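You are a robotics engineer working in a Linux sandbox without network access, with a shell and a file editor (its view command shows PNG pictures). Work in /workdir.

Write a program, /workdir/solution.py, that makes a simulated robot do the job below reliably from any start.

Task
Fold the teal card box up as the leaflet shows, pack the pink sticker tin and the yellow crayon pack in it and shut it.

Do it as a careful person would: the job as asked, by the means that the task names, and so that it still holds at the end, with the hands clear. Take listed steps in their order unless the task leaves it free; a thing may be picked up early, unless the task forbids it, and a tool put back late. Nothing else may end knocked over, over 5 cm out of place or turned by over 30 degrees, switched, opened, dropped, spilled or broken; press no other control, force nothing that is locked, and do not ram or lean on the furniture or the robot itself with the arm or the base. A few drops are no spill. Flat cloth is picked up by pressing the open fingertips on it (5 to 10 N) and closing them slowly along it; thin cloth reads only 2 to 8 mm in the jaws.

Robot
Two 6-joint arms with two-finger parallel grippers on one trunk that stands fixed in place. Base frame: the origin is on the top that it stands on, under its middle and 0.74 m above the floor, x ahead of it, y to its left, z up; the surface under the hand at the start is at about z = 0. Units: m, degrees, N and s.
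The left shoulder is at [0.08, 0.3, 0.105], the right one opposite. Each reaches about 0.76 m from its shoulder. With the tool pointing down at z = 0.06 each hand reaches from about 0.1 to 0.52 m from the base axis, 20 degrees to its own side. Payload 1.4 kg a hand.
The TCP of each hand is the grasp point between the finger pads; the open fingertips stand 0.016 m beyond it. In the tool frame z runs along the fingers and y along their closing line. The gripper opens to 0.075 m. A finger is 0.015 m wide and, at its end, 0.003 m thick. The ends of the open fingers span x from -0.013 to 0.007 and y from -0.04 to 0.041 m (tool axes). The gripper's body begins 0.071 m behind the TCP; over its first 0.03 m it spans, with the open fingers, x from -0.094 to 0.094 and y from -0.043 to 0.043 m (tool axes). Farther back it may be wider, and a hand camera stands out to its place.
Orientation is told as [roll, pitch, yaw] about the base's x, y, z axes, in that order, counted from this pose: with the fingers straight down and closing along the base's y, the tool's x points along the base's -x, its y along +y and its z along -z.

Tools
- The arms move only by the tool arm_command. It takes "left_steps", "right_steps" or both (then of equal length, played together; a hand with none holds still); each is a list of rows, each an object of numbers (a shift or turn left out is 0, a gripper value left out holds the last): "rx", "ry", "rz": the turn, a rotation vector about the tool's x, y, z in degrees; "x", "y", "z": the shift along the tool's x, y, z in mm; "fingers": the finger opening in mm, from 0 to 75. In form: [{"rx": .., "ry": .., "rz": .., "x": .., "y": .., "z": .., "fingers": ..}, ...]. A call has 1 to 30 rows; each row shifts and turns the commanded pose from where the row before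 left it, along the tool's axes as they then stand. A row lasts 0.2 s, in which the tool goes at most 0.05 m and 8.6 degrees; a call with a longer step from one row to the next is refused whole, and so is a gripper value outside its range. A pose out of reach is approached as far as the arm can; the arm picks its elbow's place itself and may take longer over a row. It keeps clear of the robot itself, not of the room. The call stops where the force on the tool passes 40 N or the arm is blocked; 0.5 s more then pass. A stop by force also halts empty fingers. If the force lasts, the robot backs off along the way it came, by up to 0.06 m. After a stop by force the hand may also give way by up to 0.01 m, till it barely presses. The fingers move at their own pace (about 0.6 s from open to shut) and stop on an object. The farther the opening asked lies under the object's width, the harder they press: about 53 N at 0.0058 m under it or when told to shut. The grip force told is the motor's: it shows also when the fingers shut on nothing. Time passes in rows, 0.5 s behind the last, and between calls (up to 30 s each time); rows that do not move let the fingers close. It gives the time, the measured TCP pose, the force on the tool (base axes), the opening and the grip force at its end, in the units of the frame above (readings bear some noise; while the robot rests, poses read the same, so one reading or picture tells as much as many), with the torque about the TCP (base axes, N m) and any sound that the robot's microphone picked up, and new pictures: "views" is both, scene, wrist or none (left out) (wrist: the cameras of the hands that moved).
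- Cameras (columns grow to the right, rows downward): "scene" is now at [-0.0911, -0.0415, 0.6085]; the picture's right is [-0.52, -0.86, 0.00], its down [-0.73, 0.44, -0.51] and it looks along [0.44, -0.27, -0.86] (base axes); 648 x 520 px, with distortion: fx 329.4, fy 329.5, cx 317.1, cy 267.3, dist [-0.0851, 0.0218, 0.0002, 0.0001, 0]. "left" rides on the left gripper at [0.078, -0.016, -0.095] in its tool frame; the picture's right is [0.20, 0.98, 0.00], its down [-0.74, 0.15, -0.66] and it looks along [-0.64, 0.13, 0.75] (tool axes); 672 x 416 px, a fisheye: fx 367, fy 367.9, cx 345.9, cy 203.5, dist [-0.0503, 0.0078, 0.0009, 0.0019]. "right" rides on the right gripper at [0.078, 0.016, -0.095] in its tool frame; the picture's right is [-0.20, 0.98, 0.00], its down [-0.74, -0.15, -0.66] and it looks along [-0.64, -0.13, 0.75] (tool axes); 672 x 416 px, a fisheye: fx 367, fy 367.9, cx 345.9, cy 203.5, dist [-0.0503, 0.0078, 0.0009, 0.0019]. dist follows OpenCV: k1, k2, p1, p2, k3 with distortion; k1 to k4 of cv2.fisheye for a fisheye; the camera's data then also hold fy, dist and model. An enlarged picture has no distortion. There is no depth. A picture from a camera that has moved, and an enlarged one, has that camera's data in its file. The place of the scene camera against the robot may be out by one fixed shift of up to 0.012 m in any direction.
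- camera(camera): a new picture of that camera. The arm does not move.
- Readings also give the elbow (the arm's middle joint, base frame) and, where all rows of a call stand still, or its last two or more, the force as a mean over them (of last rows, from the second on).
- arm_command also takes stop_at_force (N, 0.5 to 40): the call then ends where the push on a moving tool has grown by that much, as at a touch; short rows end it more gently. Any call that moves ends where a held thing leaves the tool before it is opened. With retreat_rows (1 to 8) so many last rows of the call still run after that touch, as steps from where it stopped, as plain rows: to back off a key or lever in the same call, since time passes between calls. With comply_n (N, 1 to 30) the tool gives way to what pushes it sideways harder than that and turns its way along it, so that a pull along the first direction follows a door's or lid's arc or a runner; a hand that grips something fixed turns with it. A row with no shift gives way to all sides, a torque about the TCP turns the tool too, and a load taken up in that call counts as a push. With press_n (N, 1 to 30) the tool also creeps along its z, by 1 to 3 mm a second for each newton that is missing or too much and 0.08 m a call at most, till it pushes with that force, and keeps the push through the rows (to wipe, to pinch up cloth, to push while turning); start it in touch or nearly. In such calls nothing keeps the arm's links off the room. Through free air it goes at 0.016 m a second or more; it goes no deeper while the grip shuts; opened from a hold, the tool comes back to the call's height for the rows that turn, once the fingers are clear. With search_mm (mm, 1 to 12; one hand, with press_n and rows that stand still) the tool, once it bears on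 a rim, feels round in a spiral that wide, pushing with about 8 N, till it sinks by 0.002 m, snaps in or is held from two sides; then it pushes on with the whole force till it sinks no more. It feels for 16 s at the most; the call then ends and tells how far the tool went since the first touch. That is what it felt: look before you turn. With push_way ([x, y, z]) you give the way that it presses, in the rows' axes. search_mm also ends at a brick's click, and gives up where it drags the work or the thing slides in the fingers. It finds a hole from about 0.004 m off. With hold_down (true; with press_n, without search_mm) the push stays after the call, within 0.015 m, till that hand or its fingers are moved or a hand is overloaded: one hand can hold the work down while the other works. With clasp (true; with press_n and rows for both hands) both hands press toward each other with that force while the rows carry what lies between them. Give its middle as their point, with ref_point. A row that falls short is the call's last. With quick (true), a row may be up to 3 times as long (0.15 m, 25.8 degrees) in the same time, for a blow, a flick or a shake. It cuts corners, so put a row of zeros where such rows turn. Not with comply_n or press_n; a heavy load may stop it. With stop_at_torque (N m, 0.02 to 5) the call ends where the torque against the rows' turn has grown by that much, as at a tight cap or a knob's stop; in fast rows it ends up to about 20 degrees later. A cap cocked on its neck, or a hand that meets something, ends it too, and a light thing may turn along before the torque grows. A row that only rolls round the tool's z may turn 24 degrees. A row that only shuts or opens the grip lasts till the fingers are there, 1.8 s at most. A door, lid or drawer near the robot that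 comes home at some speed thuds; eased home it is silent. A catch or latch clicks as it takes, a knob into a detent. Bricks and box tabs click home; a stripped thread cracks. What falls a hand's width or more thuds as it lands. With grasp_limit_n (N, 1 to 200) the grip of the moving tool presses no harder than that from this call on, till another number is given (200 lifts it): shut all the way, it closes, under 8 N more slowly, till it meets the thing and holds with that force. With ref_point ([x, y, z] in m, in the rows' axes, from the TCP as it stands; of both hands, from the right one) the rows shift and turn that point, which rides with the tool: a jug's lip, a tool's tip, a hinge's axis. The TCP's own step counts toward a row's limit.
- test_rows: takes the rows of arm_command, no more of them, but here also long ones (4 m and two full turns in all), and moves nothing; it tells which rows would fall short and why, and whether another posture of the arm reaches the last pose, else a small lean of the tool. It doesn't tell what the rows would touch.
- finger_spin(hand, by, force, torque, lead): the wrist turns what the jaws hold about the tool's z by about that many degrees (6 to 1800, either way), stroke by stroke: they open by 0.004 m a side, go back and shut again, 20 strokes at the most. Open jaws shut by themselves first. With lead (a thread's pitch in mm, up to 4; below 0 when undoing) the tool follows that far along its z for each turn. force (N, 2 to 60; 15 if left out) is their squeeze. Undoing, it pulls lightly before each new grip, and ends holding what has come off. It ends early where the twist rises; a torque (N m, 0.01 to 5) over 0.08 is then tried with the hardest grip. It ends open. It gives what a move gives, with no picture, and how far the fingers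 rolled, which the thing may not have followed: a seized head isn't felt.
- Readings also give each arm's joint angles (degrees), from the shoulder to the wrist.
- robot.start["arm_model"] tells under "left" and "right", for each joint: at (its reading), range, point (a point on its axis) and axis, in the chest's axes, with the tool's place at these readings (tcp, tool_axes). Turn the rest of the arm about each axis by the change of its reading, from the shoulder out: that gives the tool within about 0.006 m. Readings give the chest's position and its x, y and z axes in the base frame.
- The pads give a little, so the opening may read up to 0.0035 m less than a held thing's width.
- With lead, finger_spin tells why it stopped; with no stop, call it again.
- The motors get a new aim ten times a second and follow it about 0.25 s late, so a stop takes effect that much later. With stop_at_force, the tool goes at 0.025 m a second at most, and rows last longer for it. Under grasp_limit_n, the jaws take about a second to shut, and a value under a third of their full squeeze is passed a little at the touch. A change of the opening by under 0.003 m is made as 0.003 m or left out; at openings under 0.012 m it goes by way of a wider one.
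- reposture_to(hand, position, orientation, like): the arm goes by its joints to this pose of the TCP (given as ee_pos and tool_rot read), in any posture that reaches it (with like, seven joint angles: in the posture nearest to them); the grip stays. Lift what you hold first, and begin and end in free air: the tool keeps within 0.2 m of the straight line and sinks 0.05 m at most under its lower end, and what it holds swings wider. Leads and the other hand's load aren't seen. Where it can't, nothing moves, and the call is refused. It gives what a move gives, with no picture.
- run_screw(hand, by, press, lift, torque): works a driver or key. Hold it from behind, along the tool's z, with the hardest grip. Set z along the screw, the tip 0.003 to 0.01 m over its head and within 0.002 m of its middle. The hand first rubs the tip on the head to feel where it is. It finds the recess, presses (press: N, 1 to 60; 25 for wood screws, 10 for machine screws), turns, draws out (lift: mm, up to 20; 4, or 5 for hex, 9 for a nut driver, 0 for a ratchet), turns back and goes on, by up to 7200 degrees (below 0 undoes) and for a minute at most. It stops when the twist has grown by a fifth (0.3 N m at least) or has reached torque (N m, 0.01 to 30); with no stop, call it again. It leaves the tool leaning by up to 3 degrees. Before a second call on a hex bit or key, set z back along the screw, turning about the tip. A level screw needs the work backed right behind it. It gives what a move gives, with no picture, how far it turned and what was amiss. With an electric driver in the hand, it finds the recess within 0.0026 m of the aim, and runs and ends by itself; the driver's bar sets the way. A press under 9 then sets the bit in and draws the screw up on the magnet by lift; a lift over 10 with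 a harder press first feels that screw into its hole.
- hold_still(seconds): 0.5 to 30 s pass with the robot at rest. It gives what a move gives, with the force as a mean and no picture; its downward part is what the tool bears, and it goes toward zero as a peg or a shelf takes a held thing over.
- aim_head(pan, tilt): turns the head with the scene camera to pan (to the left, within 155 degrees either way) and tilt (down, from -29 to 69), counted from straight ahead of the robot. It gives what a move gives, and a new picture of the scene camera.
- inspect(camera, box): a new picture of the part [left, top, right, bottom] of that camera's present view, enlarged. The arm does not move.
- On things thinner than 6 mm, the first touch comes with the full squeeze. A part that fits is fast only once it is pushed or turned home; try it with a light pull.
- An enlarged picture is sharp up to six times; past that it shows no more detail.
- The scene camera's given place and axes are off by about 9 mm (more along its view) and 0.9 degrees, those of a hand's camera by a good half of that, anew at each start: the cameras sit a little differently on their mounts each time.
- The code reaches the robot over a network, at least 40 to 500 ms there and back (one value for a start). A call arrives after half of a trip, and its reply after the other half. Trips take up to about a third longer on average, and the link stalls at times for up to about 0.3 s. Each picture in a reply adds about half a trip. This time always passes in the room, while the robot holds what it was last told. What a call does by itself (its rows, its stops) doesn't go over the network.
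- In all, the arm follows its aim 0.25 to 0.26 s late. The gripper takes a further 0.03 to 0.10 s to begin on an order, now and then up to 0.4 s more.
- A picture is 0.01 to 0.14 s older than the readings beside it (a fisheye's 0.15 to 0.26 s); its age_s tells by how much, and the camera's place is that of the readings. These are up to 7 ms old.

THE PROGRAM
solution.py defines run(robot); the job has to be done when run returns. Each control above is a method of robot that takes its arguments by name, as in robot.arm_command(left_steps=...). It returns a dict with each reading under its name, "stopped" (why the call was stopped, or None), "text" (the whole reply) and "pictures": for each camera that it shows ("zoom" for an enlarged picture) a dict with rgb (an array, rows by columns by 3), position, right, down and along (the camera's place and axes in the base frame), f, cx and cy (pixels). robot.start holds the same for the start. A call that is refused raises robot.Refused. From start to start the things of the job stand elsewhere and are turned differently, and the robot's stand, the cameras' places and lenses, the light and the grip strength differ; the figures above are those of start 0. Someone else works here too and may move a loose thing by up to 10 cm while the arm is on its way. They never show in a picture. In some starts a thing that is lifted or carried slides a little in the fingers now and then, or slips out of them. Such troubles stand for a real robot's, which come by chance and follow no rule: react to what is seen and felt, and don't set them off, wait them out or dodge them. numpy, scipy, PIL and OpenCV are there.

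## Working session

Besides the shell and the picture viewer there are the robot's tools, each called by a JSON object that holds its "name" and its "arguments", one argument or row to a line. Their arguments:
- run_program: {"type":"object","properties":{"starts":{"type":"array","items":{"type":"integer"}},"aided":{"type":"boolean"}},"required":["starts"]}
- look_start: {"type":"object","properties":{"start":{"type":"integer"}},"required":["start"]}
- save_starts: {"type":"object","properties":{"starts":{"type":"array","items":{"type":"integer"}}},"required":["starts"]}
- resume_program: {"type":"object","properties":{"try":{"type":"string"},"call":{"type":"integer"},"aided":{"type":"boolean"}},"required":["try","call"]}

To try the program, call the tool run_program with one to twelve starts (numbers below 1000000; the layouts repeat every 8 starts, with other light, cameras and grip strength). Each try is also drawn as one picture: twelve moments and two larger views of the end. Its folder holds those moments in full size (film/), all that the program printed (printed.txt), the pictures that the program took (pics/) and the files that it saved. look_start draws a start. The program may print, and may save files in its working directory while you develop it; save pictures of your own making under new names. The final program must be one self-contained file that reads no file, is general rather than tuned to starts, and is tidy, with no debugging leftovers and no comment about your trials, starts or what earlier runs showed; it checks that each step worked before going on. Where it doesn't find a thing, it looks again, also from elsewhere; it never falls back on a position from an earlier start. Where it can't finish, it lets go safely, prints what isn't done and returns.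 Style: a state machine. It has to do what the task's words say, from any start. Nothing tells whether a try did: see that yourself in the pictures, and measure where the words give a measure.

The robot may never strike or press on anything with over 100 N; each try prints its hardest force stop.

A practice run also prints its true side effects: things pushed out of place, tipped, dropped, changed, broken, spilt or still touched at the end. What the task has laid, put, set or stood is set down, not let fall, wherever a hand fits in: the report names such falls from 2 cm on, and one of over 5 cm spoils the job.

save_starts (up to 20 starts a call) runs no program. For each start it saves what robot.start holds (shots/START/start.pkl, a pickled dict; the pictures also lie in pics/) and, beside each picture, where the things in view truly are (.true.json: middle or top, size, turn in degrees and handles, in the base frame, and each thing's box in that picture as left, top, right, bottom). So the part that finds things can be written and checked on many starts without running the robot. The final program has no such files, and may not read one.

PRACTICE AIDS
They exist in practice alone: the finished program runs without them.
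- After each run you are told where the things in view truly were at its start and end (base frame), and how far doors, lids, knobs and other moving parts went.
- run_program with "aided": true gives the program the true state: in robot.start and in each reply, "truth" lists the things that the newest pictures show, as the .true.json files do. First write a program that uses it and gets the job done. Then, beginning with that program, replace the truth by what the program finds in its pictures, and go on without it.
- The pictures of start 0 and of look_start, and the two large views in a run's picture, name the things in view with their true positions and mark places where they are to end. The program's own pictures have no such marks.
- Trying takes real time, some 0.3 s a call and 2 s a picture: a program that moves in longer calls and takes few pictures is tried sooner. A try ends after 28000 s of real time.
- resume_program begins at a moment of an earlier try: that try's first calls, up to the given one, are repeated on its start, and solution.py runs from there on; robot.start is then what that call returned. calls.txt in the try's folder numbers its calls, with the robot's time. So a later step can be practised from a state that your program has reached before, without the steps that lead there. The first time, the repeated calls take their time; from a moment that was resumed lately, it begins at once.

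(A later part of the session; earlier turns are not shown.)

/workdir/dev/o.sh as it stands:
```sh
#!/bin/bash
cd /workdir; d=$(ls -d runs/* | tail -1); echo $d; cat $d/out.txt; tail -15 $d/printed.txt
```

```bash
cd /workdir; dev/o.sh | cut -c1-170 | grep -v -e '^   hold' -e '^   gripped' -e '^   back' -e '^   round'
```

```text
runs/055_start6
-- TurnEar right back ear 17.0 left (12, -1) [array([ -50., -170.,    3.])] call 120
   look 487 0.93 at [296. 110.   2.] err [-10.5   4.5   1.5] lbe+4 | rs=78 ls=78 rbe=82 lfe=-4 lbe=-4 | STATE 142
MOVE [285.5 114.5 -11.7] 14.4
-- Carry  20.0 left  [] call 142
   look 487 0.92 at [296. 110. -13.] err [-10.5   4.5   1.4] lbe+4 |  | STATE 153
-- TurnEar left back ear 15.8 left (6, 1) [array([  50., -170.,    3.])] call 153
   look 489 0.95 at [301. 111. -14.] err [-11.    4.4   1.3]  | lbe=81 | STATE 172
-- LiftEdge inner wall 19.6 left (0, 0, -1) [] call 172
   pinch l tip [ 3.3 29.6 -3. ] lag [ 3.3 -3.1  0.1] F [-2.3 -0.1 26.2] gap 60.9 box 300 107 -14 0 
   roll l tip [ 1.7 32.6 18. ] lag [ 1.7  4.7 -2. ] F [-1.5 -5.8 18.8] gap 57.1 box 297 101 -14 0 iw=30 wt=11
   look 489 0.94 at [298. 106. -14.] err [-10.6   5.1   1.5]  | iw=9 | STATE 187
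-- LiftEdge inner wall 20.0 left (0, 0, -1) [] call 187
   pinch l tip [ 1.3 31.7 -0.1] lag [ 1.3 -1.  -0.1] F [-1.7 -3.5 24.5] gap 60.2 box 296 101 -14 0 
   roll l tip [ 0.  32.8 20.7] lag [-0.   6.6 -1.9] F [-0.7 -7.3 17.4] gap 55.8 box 294 95 -14 0 iw=41 wt=8
   look 489 0.94 at [294. 100. -14.] err [-10.2   4.7   1.4]  | iw=15 | STATE 204
-- TurnEar right front ear 17.0 right (12, -1) [array([ -0., 110.,   3.])] call 204
   look 508 0.95 at [294. 100. -14.] err [-10.1   4.6   1.4]  | rfe=55 | STATE 223
MOVE [263.9 -15.4   2.2] 12.0
-- Carry  20.0 left  [] call 223
   look 500 0.94 at [275. -20.   1.] err [-7.3  3.8  1.5] iw+5 |  | STATE 234
-- TurnEar right front ear 15.9 right (12, -1) [array([-50., 170.,   3.])] call 234
   look 509 0.94 at [276. -20.   1.] err [-8.2  3.8  1.3] iw+5 | rfe=82 | STATE 255
MOVE [227.8  23.8 -12.9] 12.9
-- Carry  20.0 right  [] call 255
   look 449 0.94 at [238.  22. -15.] err [-8.7  3.2  1.4]  |  | STATE 266
-- TurnEar left front ear 16.9 right (12, -1) [array([ -0., 110.,   3.])] call 266
   look 483 0.98 at [238.  22. -15.] err [-8.5  3.1  1.5]  | lfe=54 | STATE 287
-- TurnEar left front ear 16.0 right (12, 1) [array([-50., 240.,   3.])] call 287
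   look 477 0.98 at [239.  22. -14.] err [-9.3  3.2  1.3]  | lfe=82 | STATE 306
-- FoldOver inner wall 6.7 right (-20, -30, -25, -1) [array([-45.,  40.,   3.])] call 306
   error 5.7
   over r tip [-18.5 -98.7 118.7] lag [ 1.5  2.8 -0.8] F [ 2.6  1.9 -0.2] gap 36.0 box 239 22 -15 0 rfe=88 fw=84 iw=29 wt=8 lfe=88
   look 442 0.97 at [239.  22. -14.] err [-8.9  3.2  1.3]  | fw=39 | STATE 325
MOVE [230.1 145.2 -13.1] 7.1
-- Carry  18.2 left  [] call 325
   look 446 0.88 at [239. 135. -14.] err [-11.1   3.5   1.5]  |  | STATE 335
MOVE [247.9 138.5 -12.9] 8.5
-- Carry  20.0 left  [] call 335
   register left 251 0.97 [ 2.1 -5.3  2.5]
   look 442 0.96 at [258. 133. -14.] err [-11.6   4.2   1.4]  |  | STATE 346
-- RollInnerWall  11.3 right (-45, -12, 1) [array([90.4, 20. , 33.5]), array([ 75., -76.,  83.])] call 346
   register right 169 0.8 [ 2.7 -1.3  2.2]
STOPPED call 358 stopped in row 13 (right hand): the force on the tool passed its limit at 42 N (the readings are from after the stop); the commanded pose is now the meas
HITCH roll_inner_wall right arm: stopped in row 13 (right hand): the force on the tool passed its limit at 42 N (the readings are from after the stop); the commanded pose
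   look 507 0.89 at [253. 161. -20.] err [-11.5   3.5   1.5]  | fw=63 iw=63 | STATE 369
-- RollInnerWall  8.7 right (-45, -12, 1) [array([90.4, 20. , 33.5]), array([ 75., -76.,  83.])] call 369
   register right 191 0.96 [-2.6  3.2  6.2]
   down r tip [-57.7 -68.9  46.1] lag [-3.5  3.1 21. ] F [ 1.3 -7.4 33.3] gap 37.4 box 253 162 -21 0 rs=92 rfe=90 fw=90 iw=106 wt=5 lfe=90
   squeezed r tip [-58.3 -73.3  45.9] lag [-4.5  7.9 20.8] F [ 2.7 -1.3 35. ] gap 28.9 box 253 162 -21 0 rs=92 rfe=90 ls=82 fw=90 iw=112 wt=7 lfe=90
   pressed l tip [ 65.5 -76.3  64.9] lag [-0.9 -1.6 -0.1] F [ 1.   5.  20.7] gap 0.0 box 253 162 -21 2 bw=-2 rs=87 rfe=90 ls=87 fw=90 iw=125 wt=39 lfe=90
HITCH roll_inner_wall the inner wall has not gone down
   look 505 0.59 at [272. 198. -22.] err [-13.4   4.2   1.2] lfe-94 | rs=86 rfe=89 fw=86 wt=34 iw=94 | STATE 399
MOVE [258.6 202.2  -5.8] 8.8
-- Carry  20.0 left  [] call 399
   register left 86 0.42 [ 1.4 -6.7  0.4]
HITCH roll_inner_wall the box is not where it was seen
   look 407 0.85 at [272. 198. -22.] err [-13.2   4.1   1.3]  | rs=78 rfe=82 fw=52 wt=27 iw=74 | STATE 407
MOVE [258.8 202.1  -5.8] 8.8
-- Carry  20.0 left  [] call 407
   look 385 0.97 at [270. 199.  -8.] err [-12.7   3.9   1.3]  |  | STATE 418
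-- RollInnerWall  11.4 right (-45, -24, 1) [array([90.4, 20. , 33.5]), array([ 75., -76.,  83.])] call 418
   down r tip [-55.6 -62.2  27.7] lag [-1.9  2.2  2.6] F [ 0.4 -3.5  2.2] gap 57.5 box 267 196 -8 0 rs=92 rfe=89 fw=78 iw=93 wt=5 lfe=95
   squeezed r tip [-54.3 -65.2  28. ] lag [-0.9  8.5  2.9] F [0.7 1.9 5.3] gap 57.5 box 267 196 -8 0 rs=92 rfe=89 fw=75 iw=93 wt=7 lfe=91
   pressed l tip [ 65.3 -67.2  68.7] lag [-0.9  0.1 -0.1] F [-0.7 -0.8 22.1] gap 0.0 box 266 194 -7 0 rs=80 rfe=86 ls=80 fw=73 iw=93 wt=10 lfe=89
HITCH roll_inner_wall the inner wall has not gone down
   look 438 0.98 at [267. 207.  -9.] err [-13.1   4.5   1.4]  | wt=16 | STATE 447
-- RollInnerWall  9.8 right (-45, -24, 1) [array([90.4, 20. , 33.5]), array([ 75., -76.,  83.])] call 447
   register right 143 0.85 [5.9 4.3 2.2]
   down r tip [-52.  -56.6  44.6] lag [ 1.8 11.2 19.5] F [-2.6 -8.1 22.9] gap 50.0 box 264 208 -9 0 rs=92 rfe=128 ls=90 fw=91 iw=99 wt=5 lfe=127
   squeezed r tip [-52.1 -60.6  44.9] lag [ 1.5 16.4 19.8] F [-3.2 -0.9 25.5] gap 46.2 box 264 208 -9 0 rs=92 rfe=114 ls=92 fw=91 iw=99 wt=7 lfe=127
   pressed l tip [ 65.2 -70.5  64.3] lag [-1.2  1.7 -0.1] F [-1.1  1.7 17.7] gap 0.0 box 264 208 -9 0 rs=82 rfe=90 ls=92 fw=90 iw=119 wt=-2 lfe=108
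HITCH roll_inner_wall the inner wall has not gone down
stopped in row 4 (right hand): the held thing left the tool; the commanded pose is now the measured one
   look 365 0.94 at [252. 224.  -9.] err [-14.9   2.8   1.3] ls-7 lbe+4 | rs=85 rfe=89 fw=84 wt=20 iw=97 | STATE 477
MOVE [237.1 186.8  -8. ] 9.0
-- Carry  20.0 left  [] call 477
   register left 116 0.72 [-4.8 -4.  -2.4]
   look 412 0.95 at [258. 185. -10.] err [-13.2   3.6   1.5] ls-8 lbe+4 | rs=77 rfe=82 fw=52 wt=14 iw=74 | STATE 488
-- RollInnerWall  11.8 right (-45, -12, 1) [array([90.4, 20. , 33.5]), array([ 75., -76.,  83.])] call 488
   register left 159 0.97 [-1.3 -5.8  4. ]
   down r tip [-58.2 -56.6  44.1] lag [-2.1 12.5 19. ] F [ 0.8 -9.9 24.6] gap 51.0 box 257 186 -10 0 rs=92 rfe=156 ls=84 fw=92 iw=98 wt=2 lfe=116
   squeezed r tip [-57.2 -59.4  44.3] lag [-1.4 19.  19.2] F [-0.  -7.3 24.7] gap 47.9 box 257 186 -10 0 rs=92 rfe=156 ls=85 fw=92 iw=101 lfe=116
   pressed l tip [ 65.3 -73.7  68.2] lag [ 1.2  0.2 -0.2] F [ 2.4  0.5 18.5] gap 0.0 box 257 186 -10 0 rs=92 rfe=151 ls=85 fw=92 iw=105 wt=-4 lfe=115
HITCH roll_inner_wall the inner wall has not gone down
Traceback (most recent call last):
  File "solution.py", line 1804, in machine
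    try: st=st()
            ~~^^
  File "solution.py", line 1686, in roll_inner_wall
    self.work(RollInnerWall(self.box), dict.fromkeys(FRONT + SIDES + EARS[2:], 90))
    ~~~~~~~~~^^^^^^^^^^^^^^^^^^^^^^^^^^^^^^^^^^^^^^^^^^^^^^^^^^^^^^^^^^^^^^^^^^^^^^
  File "solution.py", line 1617, in work
    self.perform(stroke, self.box.changed(folds=folds))
    ~~~~~~~~~~~~^^^^^^^^^^^^^^^^^^^^^^^^^^^^^^^^^^^^^^^
  File "solution.py", line 1555, in perform
    stroke.do(self, arm, settings, holds)
    ~~~~~~~~~^^^^^^^^^^^^^^^^^^^^^^^^^^^^
  File "solution.py", line 1334, in do
    raise Hitch("the inner wall has not gone down")
<run_path>.Hitch: the inner wall has not gone down

During handling of the above exception, another exception occurred:

Traceback (most recent call last):
  File "solution.py", line 1780, in run
    try: main(begin(robot))
         ~~~~^^^^^^^^^^^^^^
  File "solution.py", line 1810, in main
    machine(b,b.fold_sides,'xx')
    ~~~~~~~^^^^^^^^^^^^^^^^^^^^^
  File "solution.py", line 1808, in machine
    b.let_go(); b.look()
    ~~~~~~~~^^
  File "solution.py", line 1567, in let_go
    arm.back_off(60)
    ~~~~~~~~~~~~^^^^
  File "solution.py", line 447, in back_off
    self.play([self.within_reach(pose) for pose in between(self.aim(), self.aim() @ shift(z=-distance), 15, 5)])
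    ~~~~~~~~~^^^^^^^^^^^^^^^^^^^^^^^^^^^^^^^^^^^^^^^^^^^^^^^^^^^^^^^^^^^^^^^^^^^^^^^^^^^^^^^^^^^^^^^^^^^^^^^^^^^
  File "solution.py", line 1787, in play
    if not n or len(poses)<=n or 'press_n' in k or SLOW[1]: return _play(s,poses,gaps,**k)
                                                                   ~~~~~^^^^^^^^^^^^^^^^^^
  File "solution.py", line 420, in play
    raise Hitch(f"{self.hand} arm: {trouble}")
<run_path>.Hitch: right arm: row 3 (row 3: the arm would meet the other arm; short by 0.004 m and 0.0 degrees)
```

```bash
cd /workdir; ls; wc -l src/*.py dev/*.py; cat dev/m.sh dev/o.sh dev/st.sh dev/py.sh; ls runs | tail -5
```

```text
__pycache__
dev
pics
runs
shots
solution.py
src
start0
   351 src/a_geom.py
   143 src/b_rig.py
   509 src/c_sight.py
   165 src/d_plan.py
   263 src/e_strokes.py
   270 src/f_job.py
    29 dev/cam.py
    22 dev/e1.py
     6 dev/e10.py
    36 dev/e11.py
    25 dev/e2.py
    23 dev/e3.py
    20 dev/e4.py
    15 dev/e5.py
    24 dev/e6.py
    25 dev/e7.py
     4 dev/e8.py
    17 dev/e9.py
    37 dev/kin.py
    30 dev/kin2.py
    76 dev/lib0.py
    72 dev/lib1.py
    89 dev/lib2.py
    15 dev/mont.py
    10 dev/off.py
    70 dev/p1.py
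    40 dev/p2.py
    21 dev/t.py
     8 dev/t1.py
    20 dev/t2.py
    74 dev/t3.py
    13 dev/t4.py
    25 dev/t5.py
    11 dev/t6.py
    21 dev/t7.py
   107 dev/truth.py
    43 dev/v.py
    47 dev/vis0.py
  2776 total
#!/bin/bash
cd /workdir; cat src/a_geom.py src/b_rig.py src/c_sight.py src/d_plan.py src/e_strokes.py src/f_job.py dev/truth.py "$@" > solution.py; python3 -m py_compile solution.py
#!/bin/bash
cd /workdir; d=$(ls -d runs/* | tail -1); echo $d; cat $d/out.txt; tail -15 $d/printed.txt
#!/bin/bash
# st.sh RUN N : embed that run's state_N.pkl
cd /workdir; echo "STATE='$(base64 -w0 runs/$1/state_$2.pkl)'" >> solution.py
#!/bin/bash
PYTHONPATH=$PYTHONPATH:/workdir/dev python3 "$@"
051_start6
052_start6
053_start6
054_start6
055_start6
```

```bash
cd /workdir; cat src/a_geom.py
```

```text
import functools
import itertools
import math
import re

import cv2
import numpy as np
from scipy.spatial import ConvexHull, cKDTree
from scipy.spatial.transform import Rotation

HANDS = ("left", "right")
OTHER = {"left": "right", "right": "left"}


# ---------------------------------------------------------------- frames (4 x 4, mm, degrees)

def shift(x=0.0, y=0.0, z=0.0):
    frame = np.eye(4)
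    frame[:3, 3] = x, y, z
    return frame


def spin(axis, angle):
    i, j = {"x": (1, 2), "y": (2, 0), "z": (0, 1)}[axis]
    c, s = math.cos(math.radians(angle)), math.sin(math.radians(angle))
    frame = np.eye(4)
    frame[i, i], frame[i, j], frame[j, i], frame[j, j] = c, -s, s, c
    return frame


def twist(vector):
    """Frame from a rotation vector and a shift."""
    frame = shift(*vector[3:6])
    frame[:3, :3] = cv2.Rodrigues(np.radians(vector[:3]))[0]
    return frame


def untwist(frame):
    return np.r_[Rotation.from_matrix(frame[:3, :3]).as_rotvec(degrees=True), frame[:3, 3]]


def inverse(frame):
    out = np.eye(4)
    out[:3, :3] = frame[:3, :3].T
    out[:3, 3] = -out[:3, :3] @ frame[:3, 3]
    return out


def carry(frame, points):
    return np.asarray(points, float) @ frame[:3, :3].T + frame[:3, 3]


def planar(x, y, yaw):
    return shift(x, y) @ spin("z", yaw)


def unplanar(frame):
    return np.array([frame[0, 3], frame[1, 3], math.degrees(math.atan2(frame[1, 0], frame[0, 0]))])


def between(a, b, step, turn):
    """Poses from a (left out) to b, at most step mm and turn degrees apart."""
    change = untwist(inverse(a) @ b)
    count = math.ceil(max(np.linalg.norm(change[3:]) / step, np.linalg.norm(change[:3]) / turn, 0.5) - 1e-6)
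    return [a @ twist(change * (i + 1) / count) for i in range(count)]


def unit(vector):
    return vector / (np.linalg.norm(vector, axis=-1, keepdims=True) + 1e-12)


def dot(a, b):
    return (a * b).sum(-1)


def cross(a, b):
    return a[..., [1, 2, 0]] * b[..., [2, 0, 1]] - a[..., [2, 0, 1]] * b[..., [1, 2, 0]]


# ---------------------------------------------------------------- the arms

FOOT = {"left": np.array([60.0, 300.0, 0.0]), "right": np.array([60.0, -300.0, 0.0])}
SHOULDER_OUT, SHOULDER_UP = 20.0, 105.0
UPPER_ARM, FOREARM, WRIST_LINK, ELBOW_BEND = 264.0, 252.2, 73.9, math.radians(13.76)
WRIST_IN_TOOL = np.array([-44.1, 0.0, -166.5])
JOINT_RANGE = np.array([[-148, 148], [-88, 118], [29, 175], [-88, 88], [-88, 88], [-118, 118]], float)
UP = np.array([0.0, 0.0, 1.0])
DOWN = np.diag([-1.0, 1.0, -1.0, 1.0])
TIP = 16.0
WIDE = 75.0


def arm_plane(azimuth):
    c, s = np.cos(azimuth), np.sin(azimuth)
    return np.stack([c, s, 0 * c], -1), np.stack([-s, c, 0 * c], -1)


def joints_for(hand, pose):
    """Joint angles for one tool pose or a stack of them."""
    x, z = pose[..., :3, 0], pose[..., :3, 2]
    wrist = pose[..., :3, 3] + pose[..., :3, :3] @ WRIST_IN_TOOL - FOOT[hand]
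    azimuth = np.arctan2(wrist[..., 1], wrist[..., 0])
    out, side = arm_plane(azimuth)
    pitch = np.arctan2(dot(z, out), z[..., 2]) % (2 * np.pi)
    normal = out * np.cos(pitch)[..., None] - UP * np.sin(pitch)[..., None]
    reach = dot(wrist, out) - SHOULDER_OUT - WRIST_LINK * np.sin(pitch)
    height = wrist[..., 2] - SHOULDER_UP - WRIST_LINK * np.cos(pitch)
    elbow = np.arccos(np.clip((reach ** 2 + height ** 2 - UPPER_ARM ** 2 - FOREARM ** 2) / (2 * UPPER_ARM * FOREARM), -1, 1))
    shoulder = np.arctan2(reach, height) - np.arctan2(FOREARM * np.sin(elbow), UPPER_ARM + FOREARM * np.cos(elbow))
    return np.degrees(np.stack([azimuth, shoulder, elbow + ELBOW_BEND, pitch - shoulder - elbow - ELBOW_BEND,
                                np.arcsin(np.clip(dot(z, side), -1, 1)),
                                np.arctan2(dot(x, cross(z, normal)), dot(x, normal))], -1))


def chain(hand, joints):
    """Tool pose, and for upper arm, forearm and wrist link the root, the direction and the inward normal."""
    q = np.radians(joints)[..., None]
    out, side = arm_plane(q[..., 0, 0])
    q2, q3, q4, q5, q6 = (q[..., i, :] for i in range(1, 6))
    root, links = FOOT[hand] + out * SHOULDER_OUT + UP * SHOULDER_UP, []
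    for length, angle in (UPPER_ARM, q2), (FOREARM, q2 + q3 - ELBOW_BEND), (WRIST_LINK, q2 + q3 + q4):
        along, normal = out * np.sin(angle) + UP * np.cos(angle), out * np.cos(angle) - UP * np.sin(angle)
        links.append(np.stack([root, along, normal], -2))
        root = root + length * along
    z = along * np.cos(q5) + side * np.sin(q5)
    x = normal * np.cos(q6) + cross(z, normal) * np.sin(q6)
    pose = np.zeros(z.shape[:-1] + (4, 4))
    pose[..., :3, :3] = np.stack([x, cross(z, x), z], -1)
    pose[..., :3, 3] = root - pose[..., :3, :3] @ WRIST_IN_TOOL
    pose[..., 3, 3] = 1.0
    return pose, links


def pose_at(hand, joints):
    return chain(hand, joints)[0]


def joint_room(joints):
    return np.minimum(joints - JOINT_RANGE[:, 0], JOINT_RANGE[:, 1] - joints).min(-1)


# Balls that cover the robot, the radius last: x, y from the pad, z for a finger; x, y, z for the left hand; along and inward for a link.
FINGER_BALLS = np.array([[0, 2, 11, 5], [-2, 3, 2, 7], [-6, 4, -9, 9], [-18, 5, -14, 8], [-6, 8, -27, 12], [-30, 8, -30, 12],
                         [-8, 13, -48, 15], [-35, 13, -50, 15], [-60, 13, -54, 13]], float)
HAND_BALLS = np.array([[x, y, -78, 17] for x in (-80, -44, -8) for y in (-30, 0, 30)]
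                      + [[-44, 0, -105, 32], [-44, 0, -135, 32], [15, -5, -95, 12], [48, -10, -100, 12], [85, -17, -104, 22]], float)
LINK_BALLS = [np.array([[0, 0, 42], [55, 0, 42], [110, 0, 38], [165, 0, 38], [215, 0, 40], [264, 0, 48]], float),
              np.array([[40, -45, 40], [95, -40, 36], [150, -30, 34], [200, -18, 34], [252, 0, 38]], float),
              np.array([[37, -25, 36], [74, 0, 36], [74, -45, 34]], float)]
FINGER_COUNT = 2 * len(FINGER_BALLS)
HAND_COUNT = FINGER_COUNT + len(HAND_BALLS)
BALL_RADII = np.concatenate([FINGER_BALLS[:, 3], FINGER_BALLS[:, 3], HAND_BALLS[:, 3], *(link[:, 2] for link in LINK_BALLS)])


def hand_balls(poses, gap, camera_side):
    finger = FINGER_BALLS[:, :3] + [0, gap / 2, 0]
    local = np.vstack([finger, finger * [1, -1, 1], HAND_BALLS[:, :3] * np.where(HAND_BALLS[:, :1] > 0, [1, camera_side, 1], 1)])
    return local @ poses[..., :3, :3].swapaxes(-1, -2) + poses[..., None, :3, 3]


def balls(hand, joints, gap):
    """Centres of the balls that cover an arm, for a stack of joint angles."""
    pose, links = chain(hand, joints)
    return np.concatenate([hand_balls(pose, gap, 1 if hand == "left" else -1)]
                          + [link[:, :1] + cover[:, :2] @ link[:, 1:] for link, cover in zip(links, LINK_BALLS)], 1)


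def fingertip(frame, flip, offset=0.0):
    """Tool pose with the fingers along the frame's -z, closing along its y, their middle offset along y from its origin."""
    return frame @ shift(0, offset, TIP) @ spin("z", 0 if flip > 0 else 180) @ DOWN


# ---------------------------------------------------------------- the box

# Each panel has a frame on its crease: x along the crease, y out over the panel, z off its inner face.
# name: (parent, crease middle x, y, direction, outline)
def mirrored(half):
    return half + [(-x, y) for x, y in half[::-1]]


def ear(way):
    return [(way * x, y) for x, y in [(-25.6, 0), (-25.6, 60.4), (17.5, 60.4), (27.7, 40.5), (27.7, 0)]]


def wing(way):
    return [(way * x, y) for x, y in [(-71, 0), (-68.9, 9.5), (-61.9, 19.6), (-50.6, 29.7), (-34.8, 39.8), (-15.4, 49.4),
                                      (49.9, 49.4), (69.4, 0)]]


SIDE = mirrored([(79.5, 0), (79.5, 58.2)])
PANELS = {
    "base": (None, 0, 0, 0, mirrored([(91.5, -81.5), (91.5, 81.5)])),
    "right side": ("base", 91.5, 0, -90, SIDE),
    "left side": ("base", -91.5, 0, 90, SIDE),
    "right front ear": ("right side", 77.9, 28.7, -90, ear(-1)),
    "right back ear": ("right side", -77.9, 28.7, 90, ear(1)),
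    "left front ear": ("left side", -77.9, 28.7, 90, ear(1)),
    "left back ear": ("left side", 77.9, 28.7, -90, ear(-1)),
    "front wall": ("base", 0, -81.4, 180, mirrored([(93.3, 0), (93.3, 58)])),
    "wall top": ("front wall", 0, 58, 0, mirrored([(88.7, 0), (88.7, 6.8)])),
    "inner wall": ("wall top", 0, 6.8, 0, mirrored([(88.8, 0), (86, 56.5), (68, 56.5), (66.4, 59.5), (34.6, 59.5), (32.6, 56.5)])),
    "back wall": ("base", 0, 81.6, 0, mirrored([(92, 0), (92, 58.2)])),
    "lid": ("back wall", 0, 58.2, 0, mirrored([(87.9, 0), (87.9, 153.2)])),
    "right lid wing": ("lid", 87.9, 77, -90, wing(-1)),
    "left lid wing": ("lid", -87.9, 77, 90, wing(1)),
    "lid flap": ("lid", 0, 153.2, 0, mirrored([(82.5, 0), (70.8, 49.6)])),
}
CARD = 3.0
HOME = np.eye(4)
CREASE = {name: shift(x, y) @ spin("z", way) for name, (_, x, y, way, _) in PANELS.items()}
OUTLINE = {name: np.array(panel[4], float) for name, panel in PANELS.items()}
EDGE = {name: outline[:, 1].max() for name, outline in OUTLINE.items()} | {"inner wall": 56.5}


class Box:
    """Where the box lies and how far each crease is folded."""

    def __init__(self, place, folds=None):
        self.place = place
        self.folds = dict.fromkeys(PANELS, 0.0) | (folds or {})

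    def changed(self, place=None, folds=None):
        return Box(self.place if place is None else place, self.folds | (folds or {}))

    def frames(self):
        frames = {None: self.place @ shift(z=CARD / 2)}
        for name, panel in PANELS.items():
            frames[name] = frames[panel[0]] @ CREASE[name] @ spin("x", self.folds[name])
        del frames[None]
        return frames

    def crease(self, name):
        """The panel's frame as it would be with its own crease flat."""
        return self.frames()[name] @ spin("x", -self.folds[name])

    def edge_height(self, name):
        return carry(self.frames()[name], [0, EDGE[name], -CARD / 2])[2]

    def corners(self):
        return {name: carry(frame, np.c_[OUTLINE[name], np.zeros(len(OUTLINE[name]))]) for name, frame in self.frames().items()}

    def blocks(self, skip=()):
        """The panels that stand up from the table, as (frame, half sizes)."""
        out, corners = [], self.corners()
        for name, frame in self.frames().items():
            if name not in skip and corners[name][:, 2].max() > 6:
                low, high = OUTLINE[name].min(0), OUTLINE[name].max(0)
                out.append((frame @ shift(*(low + high) / 2), np.r_[(high - low) / 2, CARD / 2]))
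        return out


# ---------------------------------------------------------------- keeping clear

MAST_ROOM, MAST_LEAN = 42.0, 0.1
FOOT_PLATE = np.array([48.0, 112.0, 48.0])
IS_LINK = np.arange(len(BALL_RADII)) >= HAND_COUNT
GUARDED_RADII = BALL_RADII + np.r_[np.zeros(len(BALL_RADII) - 2), 4, 9]
ARM_ROOM = (GUARDED_RADII[:, None] + GUARDED_RADII + np.where(IS_LINK[:, None] | IS_LINK, 20.0, 6.0)).astype(np.float32)


def arms_apart(mine, theirs):
    """Least distance between each of a stack of one arm's covers and one cover of the other arm."""
    square = dot(mine, mine)[..., None] + dot(theirs, theirs)[:, None] - 2 * mine @ theirs.transpose(0, 2, 1)
    return (np.sqrt(np.maximum(square, 0)) - ARM_ROOM).min((1, 2, 3))


class Room:
    """What an arm keeps clear of: blocks (frame, half sizes), the table, the robot's body and the other arm."""

    def __init__(self, blocks, offsets, other=None):
        self.blocks, self.offsets, self.other = blocks, offsets, other
        self.frames = np.array([inverse(frame)[:3] for frame, _ in blocks]).reshape(-1, 3, 4)
        self.halves = np.array([half for _, half in blocks]).reshape(-1, 3)

    def including(self, blocks, other=None):
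        return Room(self.blocks + blocks, self.offsets, other)

    def distance(self, points):
        if not len(self.frames):
            return np.full(points.shape[:-1], np.inf)
        local = (points @ self.frames[:, :, :3].reshape(-1, 3).T).reshape(*points.shape[:-1], -1, 3) + self.frames[:, :, 3]
        outside = np.abs(local) - self.halves
        return (np.linalg.norm(np.maximum(outside, 0), axis=-1) + np.minimum(outside.max(-1), 0)).min(-1)

    def covers(self, hand, joints, gap):
        """For each row of joint angles, the arm's balls as they lie and as the robot, which guards itself, reads them."""
        joints = np.atleast_2d(joints)
        return np.stack([balls(hand, joints, gap), balls(hand, joints - self.offsets[hand], gap)], 1)

    def joint_room(self, hand, joints):
        return np.minimum(joint_room(joints) + 1, joint_room(joints - self.offsets[hand]))

    def clearance(self, hand, joints, gap, touching=False):
        """Least distance for each row of joint angles; with touching, the fingers may meet the table."""
        covers = self.covers(hand, joints, gap)
        true, read = covers[:, 0], covers[:, 1]
        height = true[..., 2] + np.where(np.arange(len(BALL_RADII)) < FINGER_COUNT, 100.0 * touching, 0.0)
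        mast = np.hypot(read[..., 0] + MAST_LEAN * read[..., 2], read[..., 1]) - MAST_ROOM
        distance = np.minimum(np.minimum(height, mast), self.distance(true))
        grip = read[:, :HAND_COUNT]
        own = np.linalg.norm(grip[:, :, None] - read[:, None, HAND_COUNT:HAND_COUNT + 5], axis=-1).min(-1) - 66
        foot = np.linalg.norm(np.maximum(np.abs(grip - FOOT[hand]) - FOOT_PLATE, 0), axis=-1)
        distance[:, :HAND_COUNT] = np.minimum(distance[:, :HAND_COUNT], np.minimum(own, foot))
        least = np.minimum((distance - BALL_RADII).min(1), 4 * self.joint_room(hand, joints))
        return least if self.other is None else np.minimum(least, arms_apart(covers, self.other))


def joint_line(a, b, step=2.5):
    return np.linspace(a, b, int(np.abs((b - a) * [1.3, 1.3, 1, 0.7, 0.7, 0.5]).max() / step) + 2)


def find_way(room, hand, start, goal, gap, want=14.0):
    """Joint angles that lead from start to goal clear of the room, or None."""
    ends = np.array([start, goal])
    at_ends = np.minimum(room.clearance(hand, ends, gap) - 1.5, want)

    def free(a, b):
        line = joint_line(a, b)
        away = np.abs(line[:, None] - ends).max(-1)
        return (room.clearance(hand, line, gap) >= np.minimum(want, (at_ends + 0.8 * np.maximum(away - 2, 0)).min(1))).all()

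    def shortened(way):
        out, i = [way[0]], 0
        while i < len(way) - 1:
            i = next((j for j in range(len(way) - 1, i + 1, -1) if free(way[i], way[j])), i + 1)
            out.append(way[i])
        return out

    if free(start, goal):
        return [start, goal]
    for rise in (40, 80, 140):
        lifted = np.clip(joints_for(hand, shift(z=rise) @ pose_at(hand, ends)), JOINT_RANGE[:, 0] + 7, JOINT_RANGE[:, 1] - 7)
        way = [start, *lifted, goal]
        if all(free(a, b) for a, b in zip(way, way[1:])):
            return shortened(way)
    chance = np.random.default_rng(0)
    trees = [[[start]], [[goal]]]
    low = np.maximum(ends.min(0) - [35, 45, 45, 60, 50, 40], JOINT_RANGE[:, 0] + 4)
    high = np.minimum(ends.max(0) + [35, 15, 30, 30, 50, 40], JOINT_RANGE[:, 1] - 4)
    for turn in range(1500):
        mine, theirs = trees[turn % 2], trees[1 - turn % 2]
        target = chance.uniform(low, high)
        branch = min(mine, key=lambda way: np.linalg.norm(way[-1] - target))
        target = branch[-1] + unit(target - branch[-1]) * chance.uniform(8, 45)
        if free(branch[-1], target):
            mine.append(branch + [target])
            nearest = min(theirs, key=lambda way: np.linalg.norm(way[-1] - target))
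            if free(target, nearest[-1]):
                way = mine[-1] + nearest[::-1]
                return shortened(way if turn % 2 == 0 else way[::-1])
    return None
```

```bash
cd /workdir; cat src/b_rig.py src/d_plan.py
```

```text
# ---------------------------------------------------------------- driving the arms

class Hitch(Exception):
    """A step did not go as planned."""


class Stuck(Exception):
    """The job can't be finished."""


ROW_KEYS = ("rx", "ry", "rz", "x", "y", "z")


class Arm:
    """One arm. Poses are true ones: the offsets found for its joints stand between them and the readings."""

    def __init__(self, rig, hand):
        self.rig, self.hand = rig, hand
        self.offsets = rig.offsets[hand]
        self.command = self.reading()
        self.command_known = False

    def other(self):
        return self.rig.arms[OTHER[self.hand]]

    def reading(self):
        reply = self.rig.reply
        pose = shift(*np.array(reply[self.hand + "_ee_pos"]) * 1000)
        pose[:3, :3] = Rotation.from_euler("xyz", reply[self.hand + "_tool_rot"], degrees=True).as_matrix() @ DOWN[:3, :3]
        return pose

    def joints(self):
        return joints_for(self.hand, self.reading()) + self.offsets

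    def pose(self):
        return pose_at(self.hand, self.joints())

    def aim(self):
        return pose_at(self.hand, joints_for(self.hand, self.command) + self.offsets)

    def gap(self):
        return self.rig.reply[self.hand + "_finger_gap"] * 1000

    def torque(self):
        return np.array(self.rig.reply[self.hand + "_ft_torque"])

    def play(self, poses, gaps=None, push=-UP, **options):
        """Go through the poses, a row for each. Card that slides out from between the fingers is no reason to stop."""
        gaps = [gaps] * len(poses) if np.ndim(gaps) == 0 else gaps
        ahead = list(zip(pose_at(self.hand, joints_for(self.hand, np.array(poses)) - self.offsets), gaps))
        while ahead:
            steps, last = [], self.command
            for pose, gap in ahead:
                steps += [(step, gap) for step in between(last, pose, 48, 8.4)]
                last = pose
            rows = [dict(zip(ROW_KEYS, map(float, untwist(inverse(start) @ step))))
                    | ({} if gap is None else {"fingers": float(np.clip(gap, 0, WIDE))})
                    for start, (step, gap) in zip([self.command] + [step for step, _ in steps], steps[:30])]
            if "press_n" in options:
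                options["push_way"] = [float(v) for v in push @ self.command[:3, :3]]
            reply = self.rig.ask("arm_command", **{self.hand + "_steps": rows}, **options)
            trouble = reply["stopped"] or next((value for key, value in reply.items() if "out of reach" in key), None)
            if trouble:
                self.command, self.command_known = self.reading(), False
                slid = re.search(r"row (\d+).*left the tool", trouble)
                if not slid:
                    raise Hitch(f"{self.hand} arm: {trouble}")
                P(trouble)
                ahead = steps[int(slid[1]):]
                continue
            self.command, ahead = steps[len(rows) - 1][0].copy(), steps[len(rows):]
            if "press_n" in options:
                self.command[:3, 3] += push * ((self.reading() - self.command)[:3, 3] @ push)
                self.command_known = False
        return self.rig.reply

    def move(self, poses, gap=None, step=20.0, turn=5.0, **options):
        """Go through the poses along straight lines."""
        starts = [self.aim(), *poses]
        self.play([pose for a, b in zip(starts, poses) for pose in between(a, b, step, turn)], gap, **options)

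    def stay(self, rows, gap=None, **options):
        return self.play([self.aim()] * rows, gap, **options)

    def within_reach(self, pose):
        joints = np.clip(joints_for(self.hand, pose) - self.offsets, JOINT_RANGE[:, 0] + 1.5, JOINT_RANGE[:, 1] - 1.5)
        return pose_at(self.hand, joints + self.offsets)

    def rise(self, height, gap=None, step=12.0):
        self.play([self.within_reach(pose) for pose in between(self.aim(), shift(z=height) @ self.aim(), step, 5)], gap)

    def back_off(self, distance):
        """Draw the fingers out along themselves."""
        self.play([self.within_reach(pose) for pose in between(self.aim(), self.aim() @ shift(z=-distance), 15, 5)])

    def resync(self):
        """Pressing moves the commanded pose by an untold amount; in free air, set it anew."""
        if self.command_known:
            return
        pose = self.reading()
        turn = Rotation.from_matrix(pose[:3, :3] @ DOWN[:3, :3]).as_euler("xyz", degrees=True)
        try:
            self.rig.ask("reposture_to", hand=self.hand, position=[float(v) for v in pose[:3, 3] / 1000],
                         orientation=[float(v) for v in turn], like=self.rig.reply[self.hand + "_joint angles"])
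            self.command, self.command_known = pose, True
        except Hitch as hitch:
            P(hitch)
            self.command[2, 3] = pose[2, 3]

    def travel(self, goal, room, gap=None, **options):
        """Go to a pose or to joint angles by a way that is clear."""
        self.resync()
        goal = joints_for(self.hand, goal) if goal.ndim == 2 else goal
        start = joints_for(self.hand, self.aim())
        if np.abs(goal - start).max() < 1.5 and gap is None:
            return
        other = self.other()
        room = room.including([], room.covers(other.hand, other.joints(), other.gap())[0])
        way = find_way(room, self.hand, start, goal, max(self.gap(), gap or 0))
        if way is None:
            raise Hitch(f"no clear way for the {self.hand} arm")
        self.play(pose_at(self.hand, np.vstack([joint_line(a, b, 5.0)[1:] for a, b in zip(way, way[1:])])), gap, **options)


class Rig:
    """The robot, its newest readings and its two arms."""

    def __init__(self, robot):
        self.robot, self.reply, self.clicks = robot, robot.start, 0
        self.offsets = {hand: np.zeros(6) for hand in HANDS}
        self.arms = {hand: Arm(self, hand) for hand in HANDS}

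    def ask(self, control, **arguments):
        try:
            reply = getattr(self.robot, control)(**arguments)
        except self.robot.Refused as refusal:
            raise Hitch(f"{control} refused: {refusal}") from refusal
        if "left_ee_pos" in reply:
            self.reply = reply
        self.clicks += str(reply.get("heard")).count("click")
        return reply


# ---------------------------------------------------------------- choosing how to do a stroke

GOOD_ENOUGH, WORKABLE = 6.0, -12.0
FLIPS = (1, -1)


def worth(clearance):
    return np.interp(clearance, [-100, 0, 6, 20], [-500, -40, 8, 20])


def holds_at(spots, height=CARD, yaws=range(0, 360, 30)):
    """Ways to press shut fingertips on the spots (x, y, cost)."""
    slants = ((14, 0, 0), (0, 0, 1.5), (27, 0, 2.5), (14, 16, 2), (14, -16, 2))
    return [(cost + extra, fingertip(shift(x, y, height) @ spin("z", yaw) @ spin("x", lean) @ spin("y", -tilt), 1))
            for x, y, cost in spots for yaw in yaws for tilt, lean, extra in slants]


def grips_on(box, walls, places=(-40, 0, 40)):
    """Ways to take one of these standing walls between the pads, from above."""
    frames = box.changed(HOME).frames()
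    return [(abs(x) * 0.04 + abs(tilt) * 0.15, fingertip(frames[wall] @ shift(x, 32, 0) @ spin("x", -90) @ spin("y", tilt), flip))
            for wall in walls for x in places for tilt in (-25, -12, 0, 12, 25) for flip in FLIPS]


class Hold:
    """A way for the second hand to help. gap: its opening; touched: panels it may meet; span: how many of the
    working hand's last key poses it is there for."""
    gap, touched, span = 0.0, (), None

    def __init__(self, options):
        self.costs, self.poses = map(np.array, zip(*options))

    def weed(self, blocks, working):
        """Drop the options that are in the way of the box or of the working hand, wherever the box lies."""
        holding = hand_balls(self.poses, self.gap, 0)
        clear = (Room(blocks, None).distance(holding) - BALL_RADII[:HAND_COUNT]).min(1)
        apart = np.linalg.norm(holding[:, FINGER_COUNT:, None] - working, axis=-1).min((1, 2))
        kept = np.argsort(self.costs - worth(clear) - 0.1 * np.minimum(apart, 130))[:260]
        self.costs, self.poses = self.costs[kept], self.poses[kept]


class Press(Hold):
    """Hold the box with shut fingertips pressed on its flat parts."""

    def __init__(self, spots, force=18):
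        super().__init__(holds_at(spots))
        self.force = force

    def take(self, job, arm, pose):
        arm.travel(shift(z=30) @ pose, job.room(), 0)
        job.register(arm, needed=False)
        arm.move([shift(z=25) @ pose, shift(z=5) @ pose])
        arm.stay(7, press_n=self.force, hold_down=True)
        show(arm, "hold")

    def leave(self, arm):
        arm.rise(25, step=8)


class Clamp(Hold):
    """Hold the box by a side wall, upright, so that the front wall comes to a stop against it."""
    gap, touched = 30.0, ("right side", "left side")

    def __init__(self, box):
        super().__init__(grips_on(box.changed(folds=dict.fromkeys(self.touched, 92)), self.touched, (-45, -20, 0, 20, 45)))

    def take(self, job, arm, pose):
        arm.travel(pose @ shift(z=-45), job.room(), 40)
        job.register(arm)
        arm.move([pose @ shift(z=-40), shift(z=2) @ pose])
        arm.stay(3, 0, grasp_limit_n=200)
        if arm.gap() > 8:
            raise Hitch("the side is not between the pads")
        arm.stay(5, press_n=12, hold_down=True)
        show(arm, "hold")

    def leave(self, arm):
        arm.stay(2, self.gap)
        arm.back_off(50)


class Seat(Hold):
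    """Press on the top of the double front wall, which drives its tabs into their slots."""
    touched, span = ("front wall", "wall top", "inner wall"), 1

    def __init__(self):
        super().__init__(holds_at([(x, -76, abs(x) * 0.01) for x in (-75, -50, 50, 75)], 83, (60, 90, 120, 240, 270, 300)))

    def take(self, job, arm, pose):
        arm.travel(pose, job.room(), 0)
        arm.move([shift(z=-15) @ pose])

    @staticmethod
    def push(arm, force):
        arm.stay(9, press_n=force, hold_down=True)
        show(arm, "pressed")

    def leave(self, arm):
        arm.rise(30, step=8)


class Stroke:
    """Work on the box by one hand, while the other may help. Poses are in the box's frame.

    ways: (cost, key poses, settings); gap: the fingers' opening; touched: panels that the working hand may meet;
    holds: what the other hand does, in turn; folds: the creases' angles at the stroke's far end.
    """

    def __init__(self, box, ways, gap, touched, holds=(), folds=None):
        self.box, self.gap, self.touched, self.holds, self.folds = box, gap, touched, holds, folds
        ways = sorted(ways, key=lambda way: way[0])
        self.costs, self.poses = np.array([way[0] for way in ways]), np.array([way[1] for way in ways])
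        self.settings = [way[2] for way in ways]
        for hold in holds:
            working = hand_balls(self.poses[:2], gap, 0)[:, :, FINGER_COUNT:-3].mean(0).reshape(-1, 3)
            hold.weed(self.in_the_way(hold, box.changed(HOME)), working)

    def in_the_way(self, hold, box):
        return box.blocks(hold.touched) + box.changed(folds=self.folds).blocks(set(PANELS) - set(self.touched) | set(hold.touched))

    @staticmethod
    def ranked(room, hand, poses, costs, gap, most):
        """Clearances, indices and joint angles of the reachable ones among the pose lists, the best first."""
        joints = joints_for(hand, poses)
        chosen = np.flatnonzero(room.joint_room(hand, joints).min(1) > 0.5)[:most]
        if not len(chosen):
            return [], [], []
        clear = room.clearance(hand, joints[chosen].reshape(-1, 6), gap, True).reshape(len(chosen), -1).min(1)
        order = np.argsort(costs[chosen] - worth(clear))
        return clear[order], chosen[order], joints[chosen[order]]

    def best(self, place, around, least=-np.inf):
        """(score, working hand, settings, the other hand's poses) with the box at that place; no hand if none beats least."""
        box, best = self.box.changed(place), (least, None, None, None)
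        room = around.including(box.blocks(self.touched))
        for hand in HANDS:
            helps = None
            for clear, index, joints in list(zip(*self.ranked(room, hand, place @ self.poses, self.costs, self.gap, 100)))[:24]:
                cost, poses = self.costs[index], []
                if worth(clear) - cost <= best[0]:
                    break
                if helps is None:
                    helps = [self.helps(hold, OTHER[hand], box, around) for hold in self.holds]
                if None in helps:
                    break
                working = room.covers(hand, joints[::-1], self.gap).astype(np.float32)
                for hold, (clears, chosen, covers) in zip(self.holds, helps):
                    clears, costs = np.minimum(clears, clear), cost + hold.costs[chosen]
                    for cover in working[:hold.span]:
                        hopeful = worth(clears) - costs > best[0]
                        if hopeful.any():
                            clears[hopeful] = np.minimum(clears[hopeful], arms_apart(covers[hopeful], cover))
                    pick = (worth(clears) - costs).argmax()
                    clear, cost, poses = clears[pick], costs[pick], poses + [place @ hold.poses[chosen[pick]]]
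                if worth(clear) - cost > best[0]:
                    best = (worth(clear) - cost, hand, self.settings[index], poses)
        return best

    def helps(self, hold, hand, box, around):
        """Clearances, indices and covers of the hold's options that this hand can reach, or None."""
        room = around.including(self.in_the_way(hold, box))
        clear, chosen, joints = self.ranked(room, hand, (box.place @ hold.poses)[:, None], hold.costs, hold.gap, 130)
        return (clear, chosen, room.covers(hand, joints[:, 0], hold.gap).astype(np.float32)) if len(chosen) else None
```

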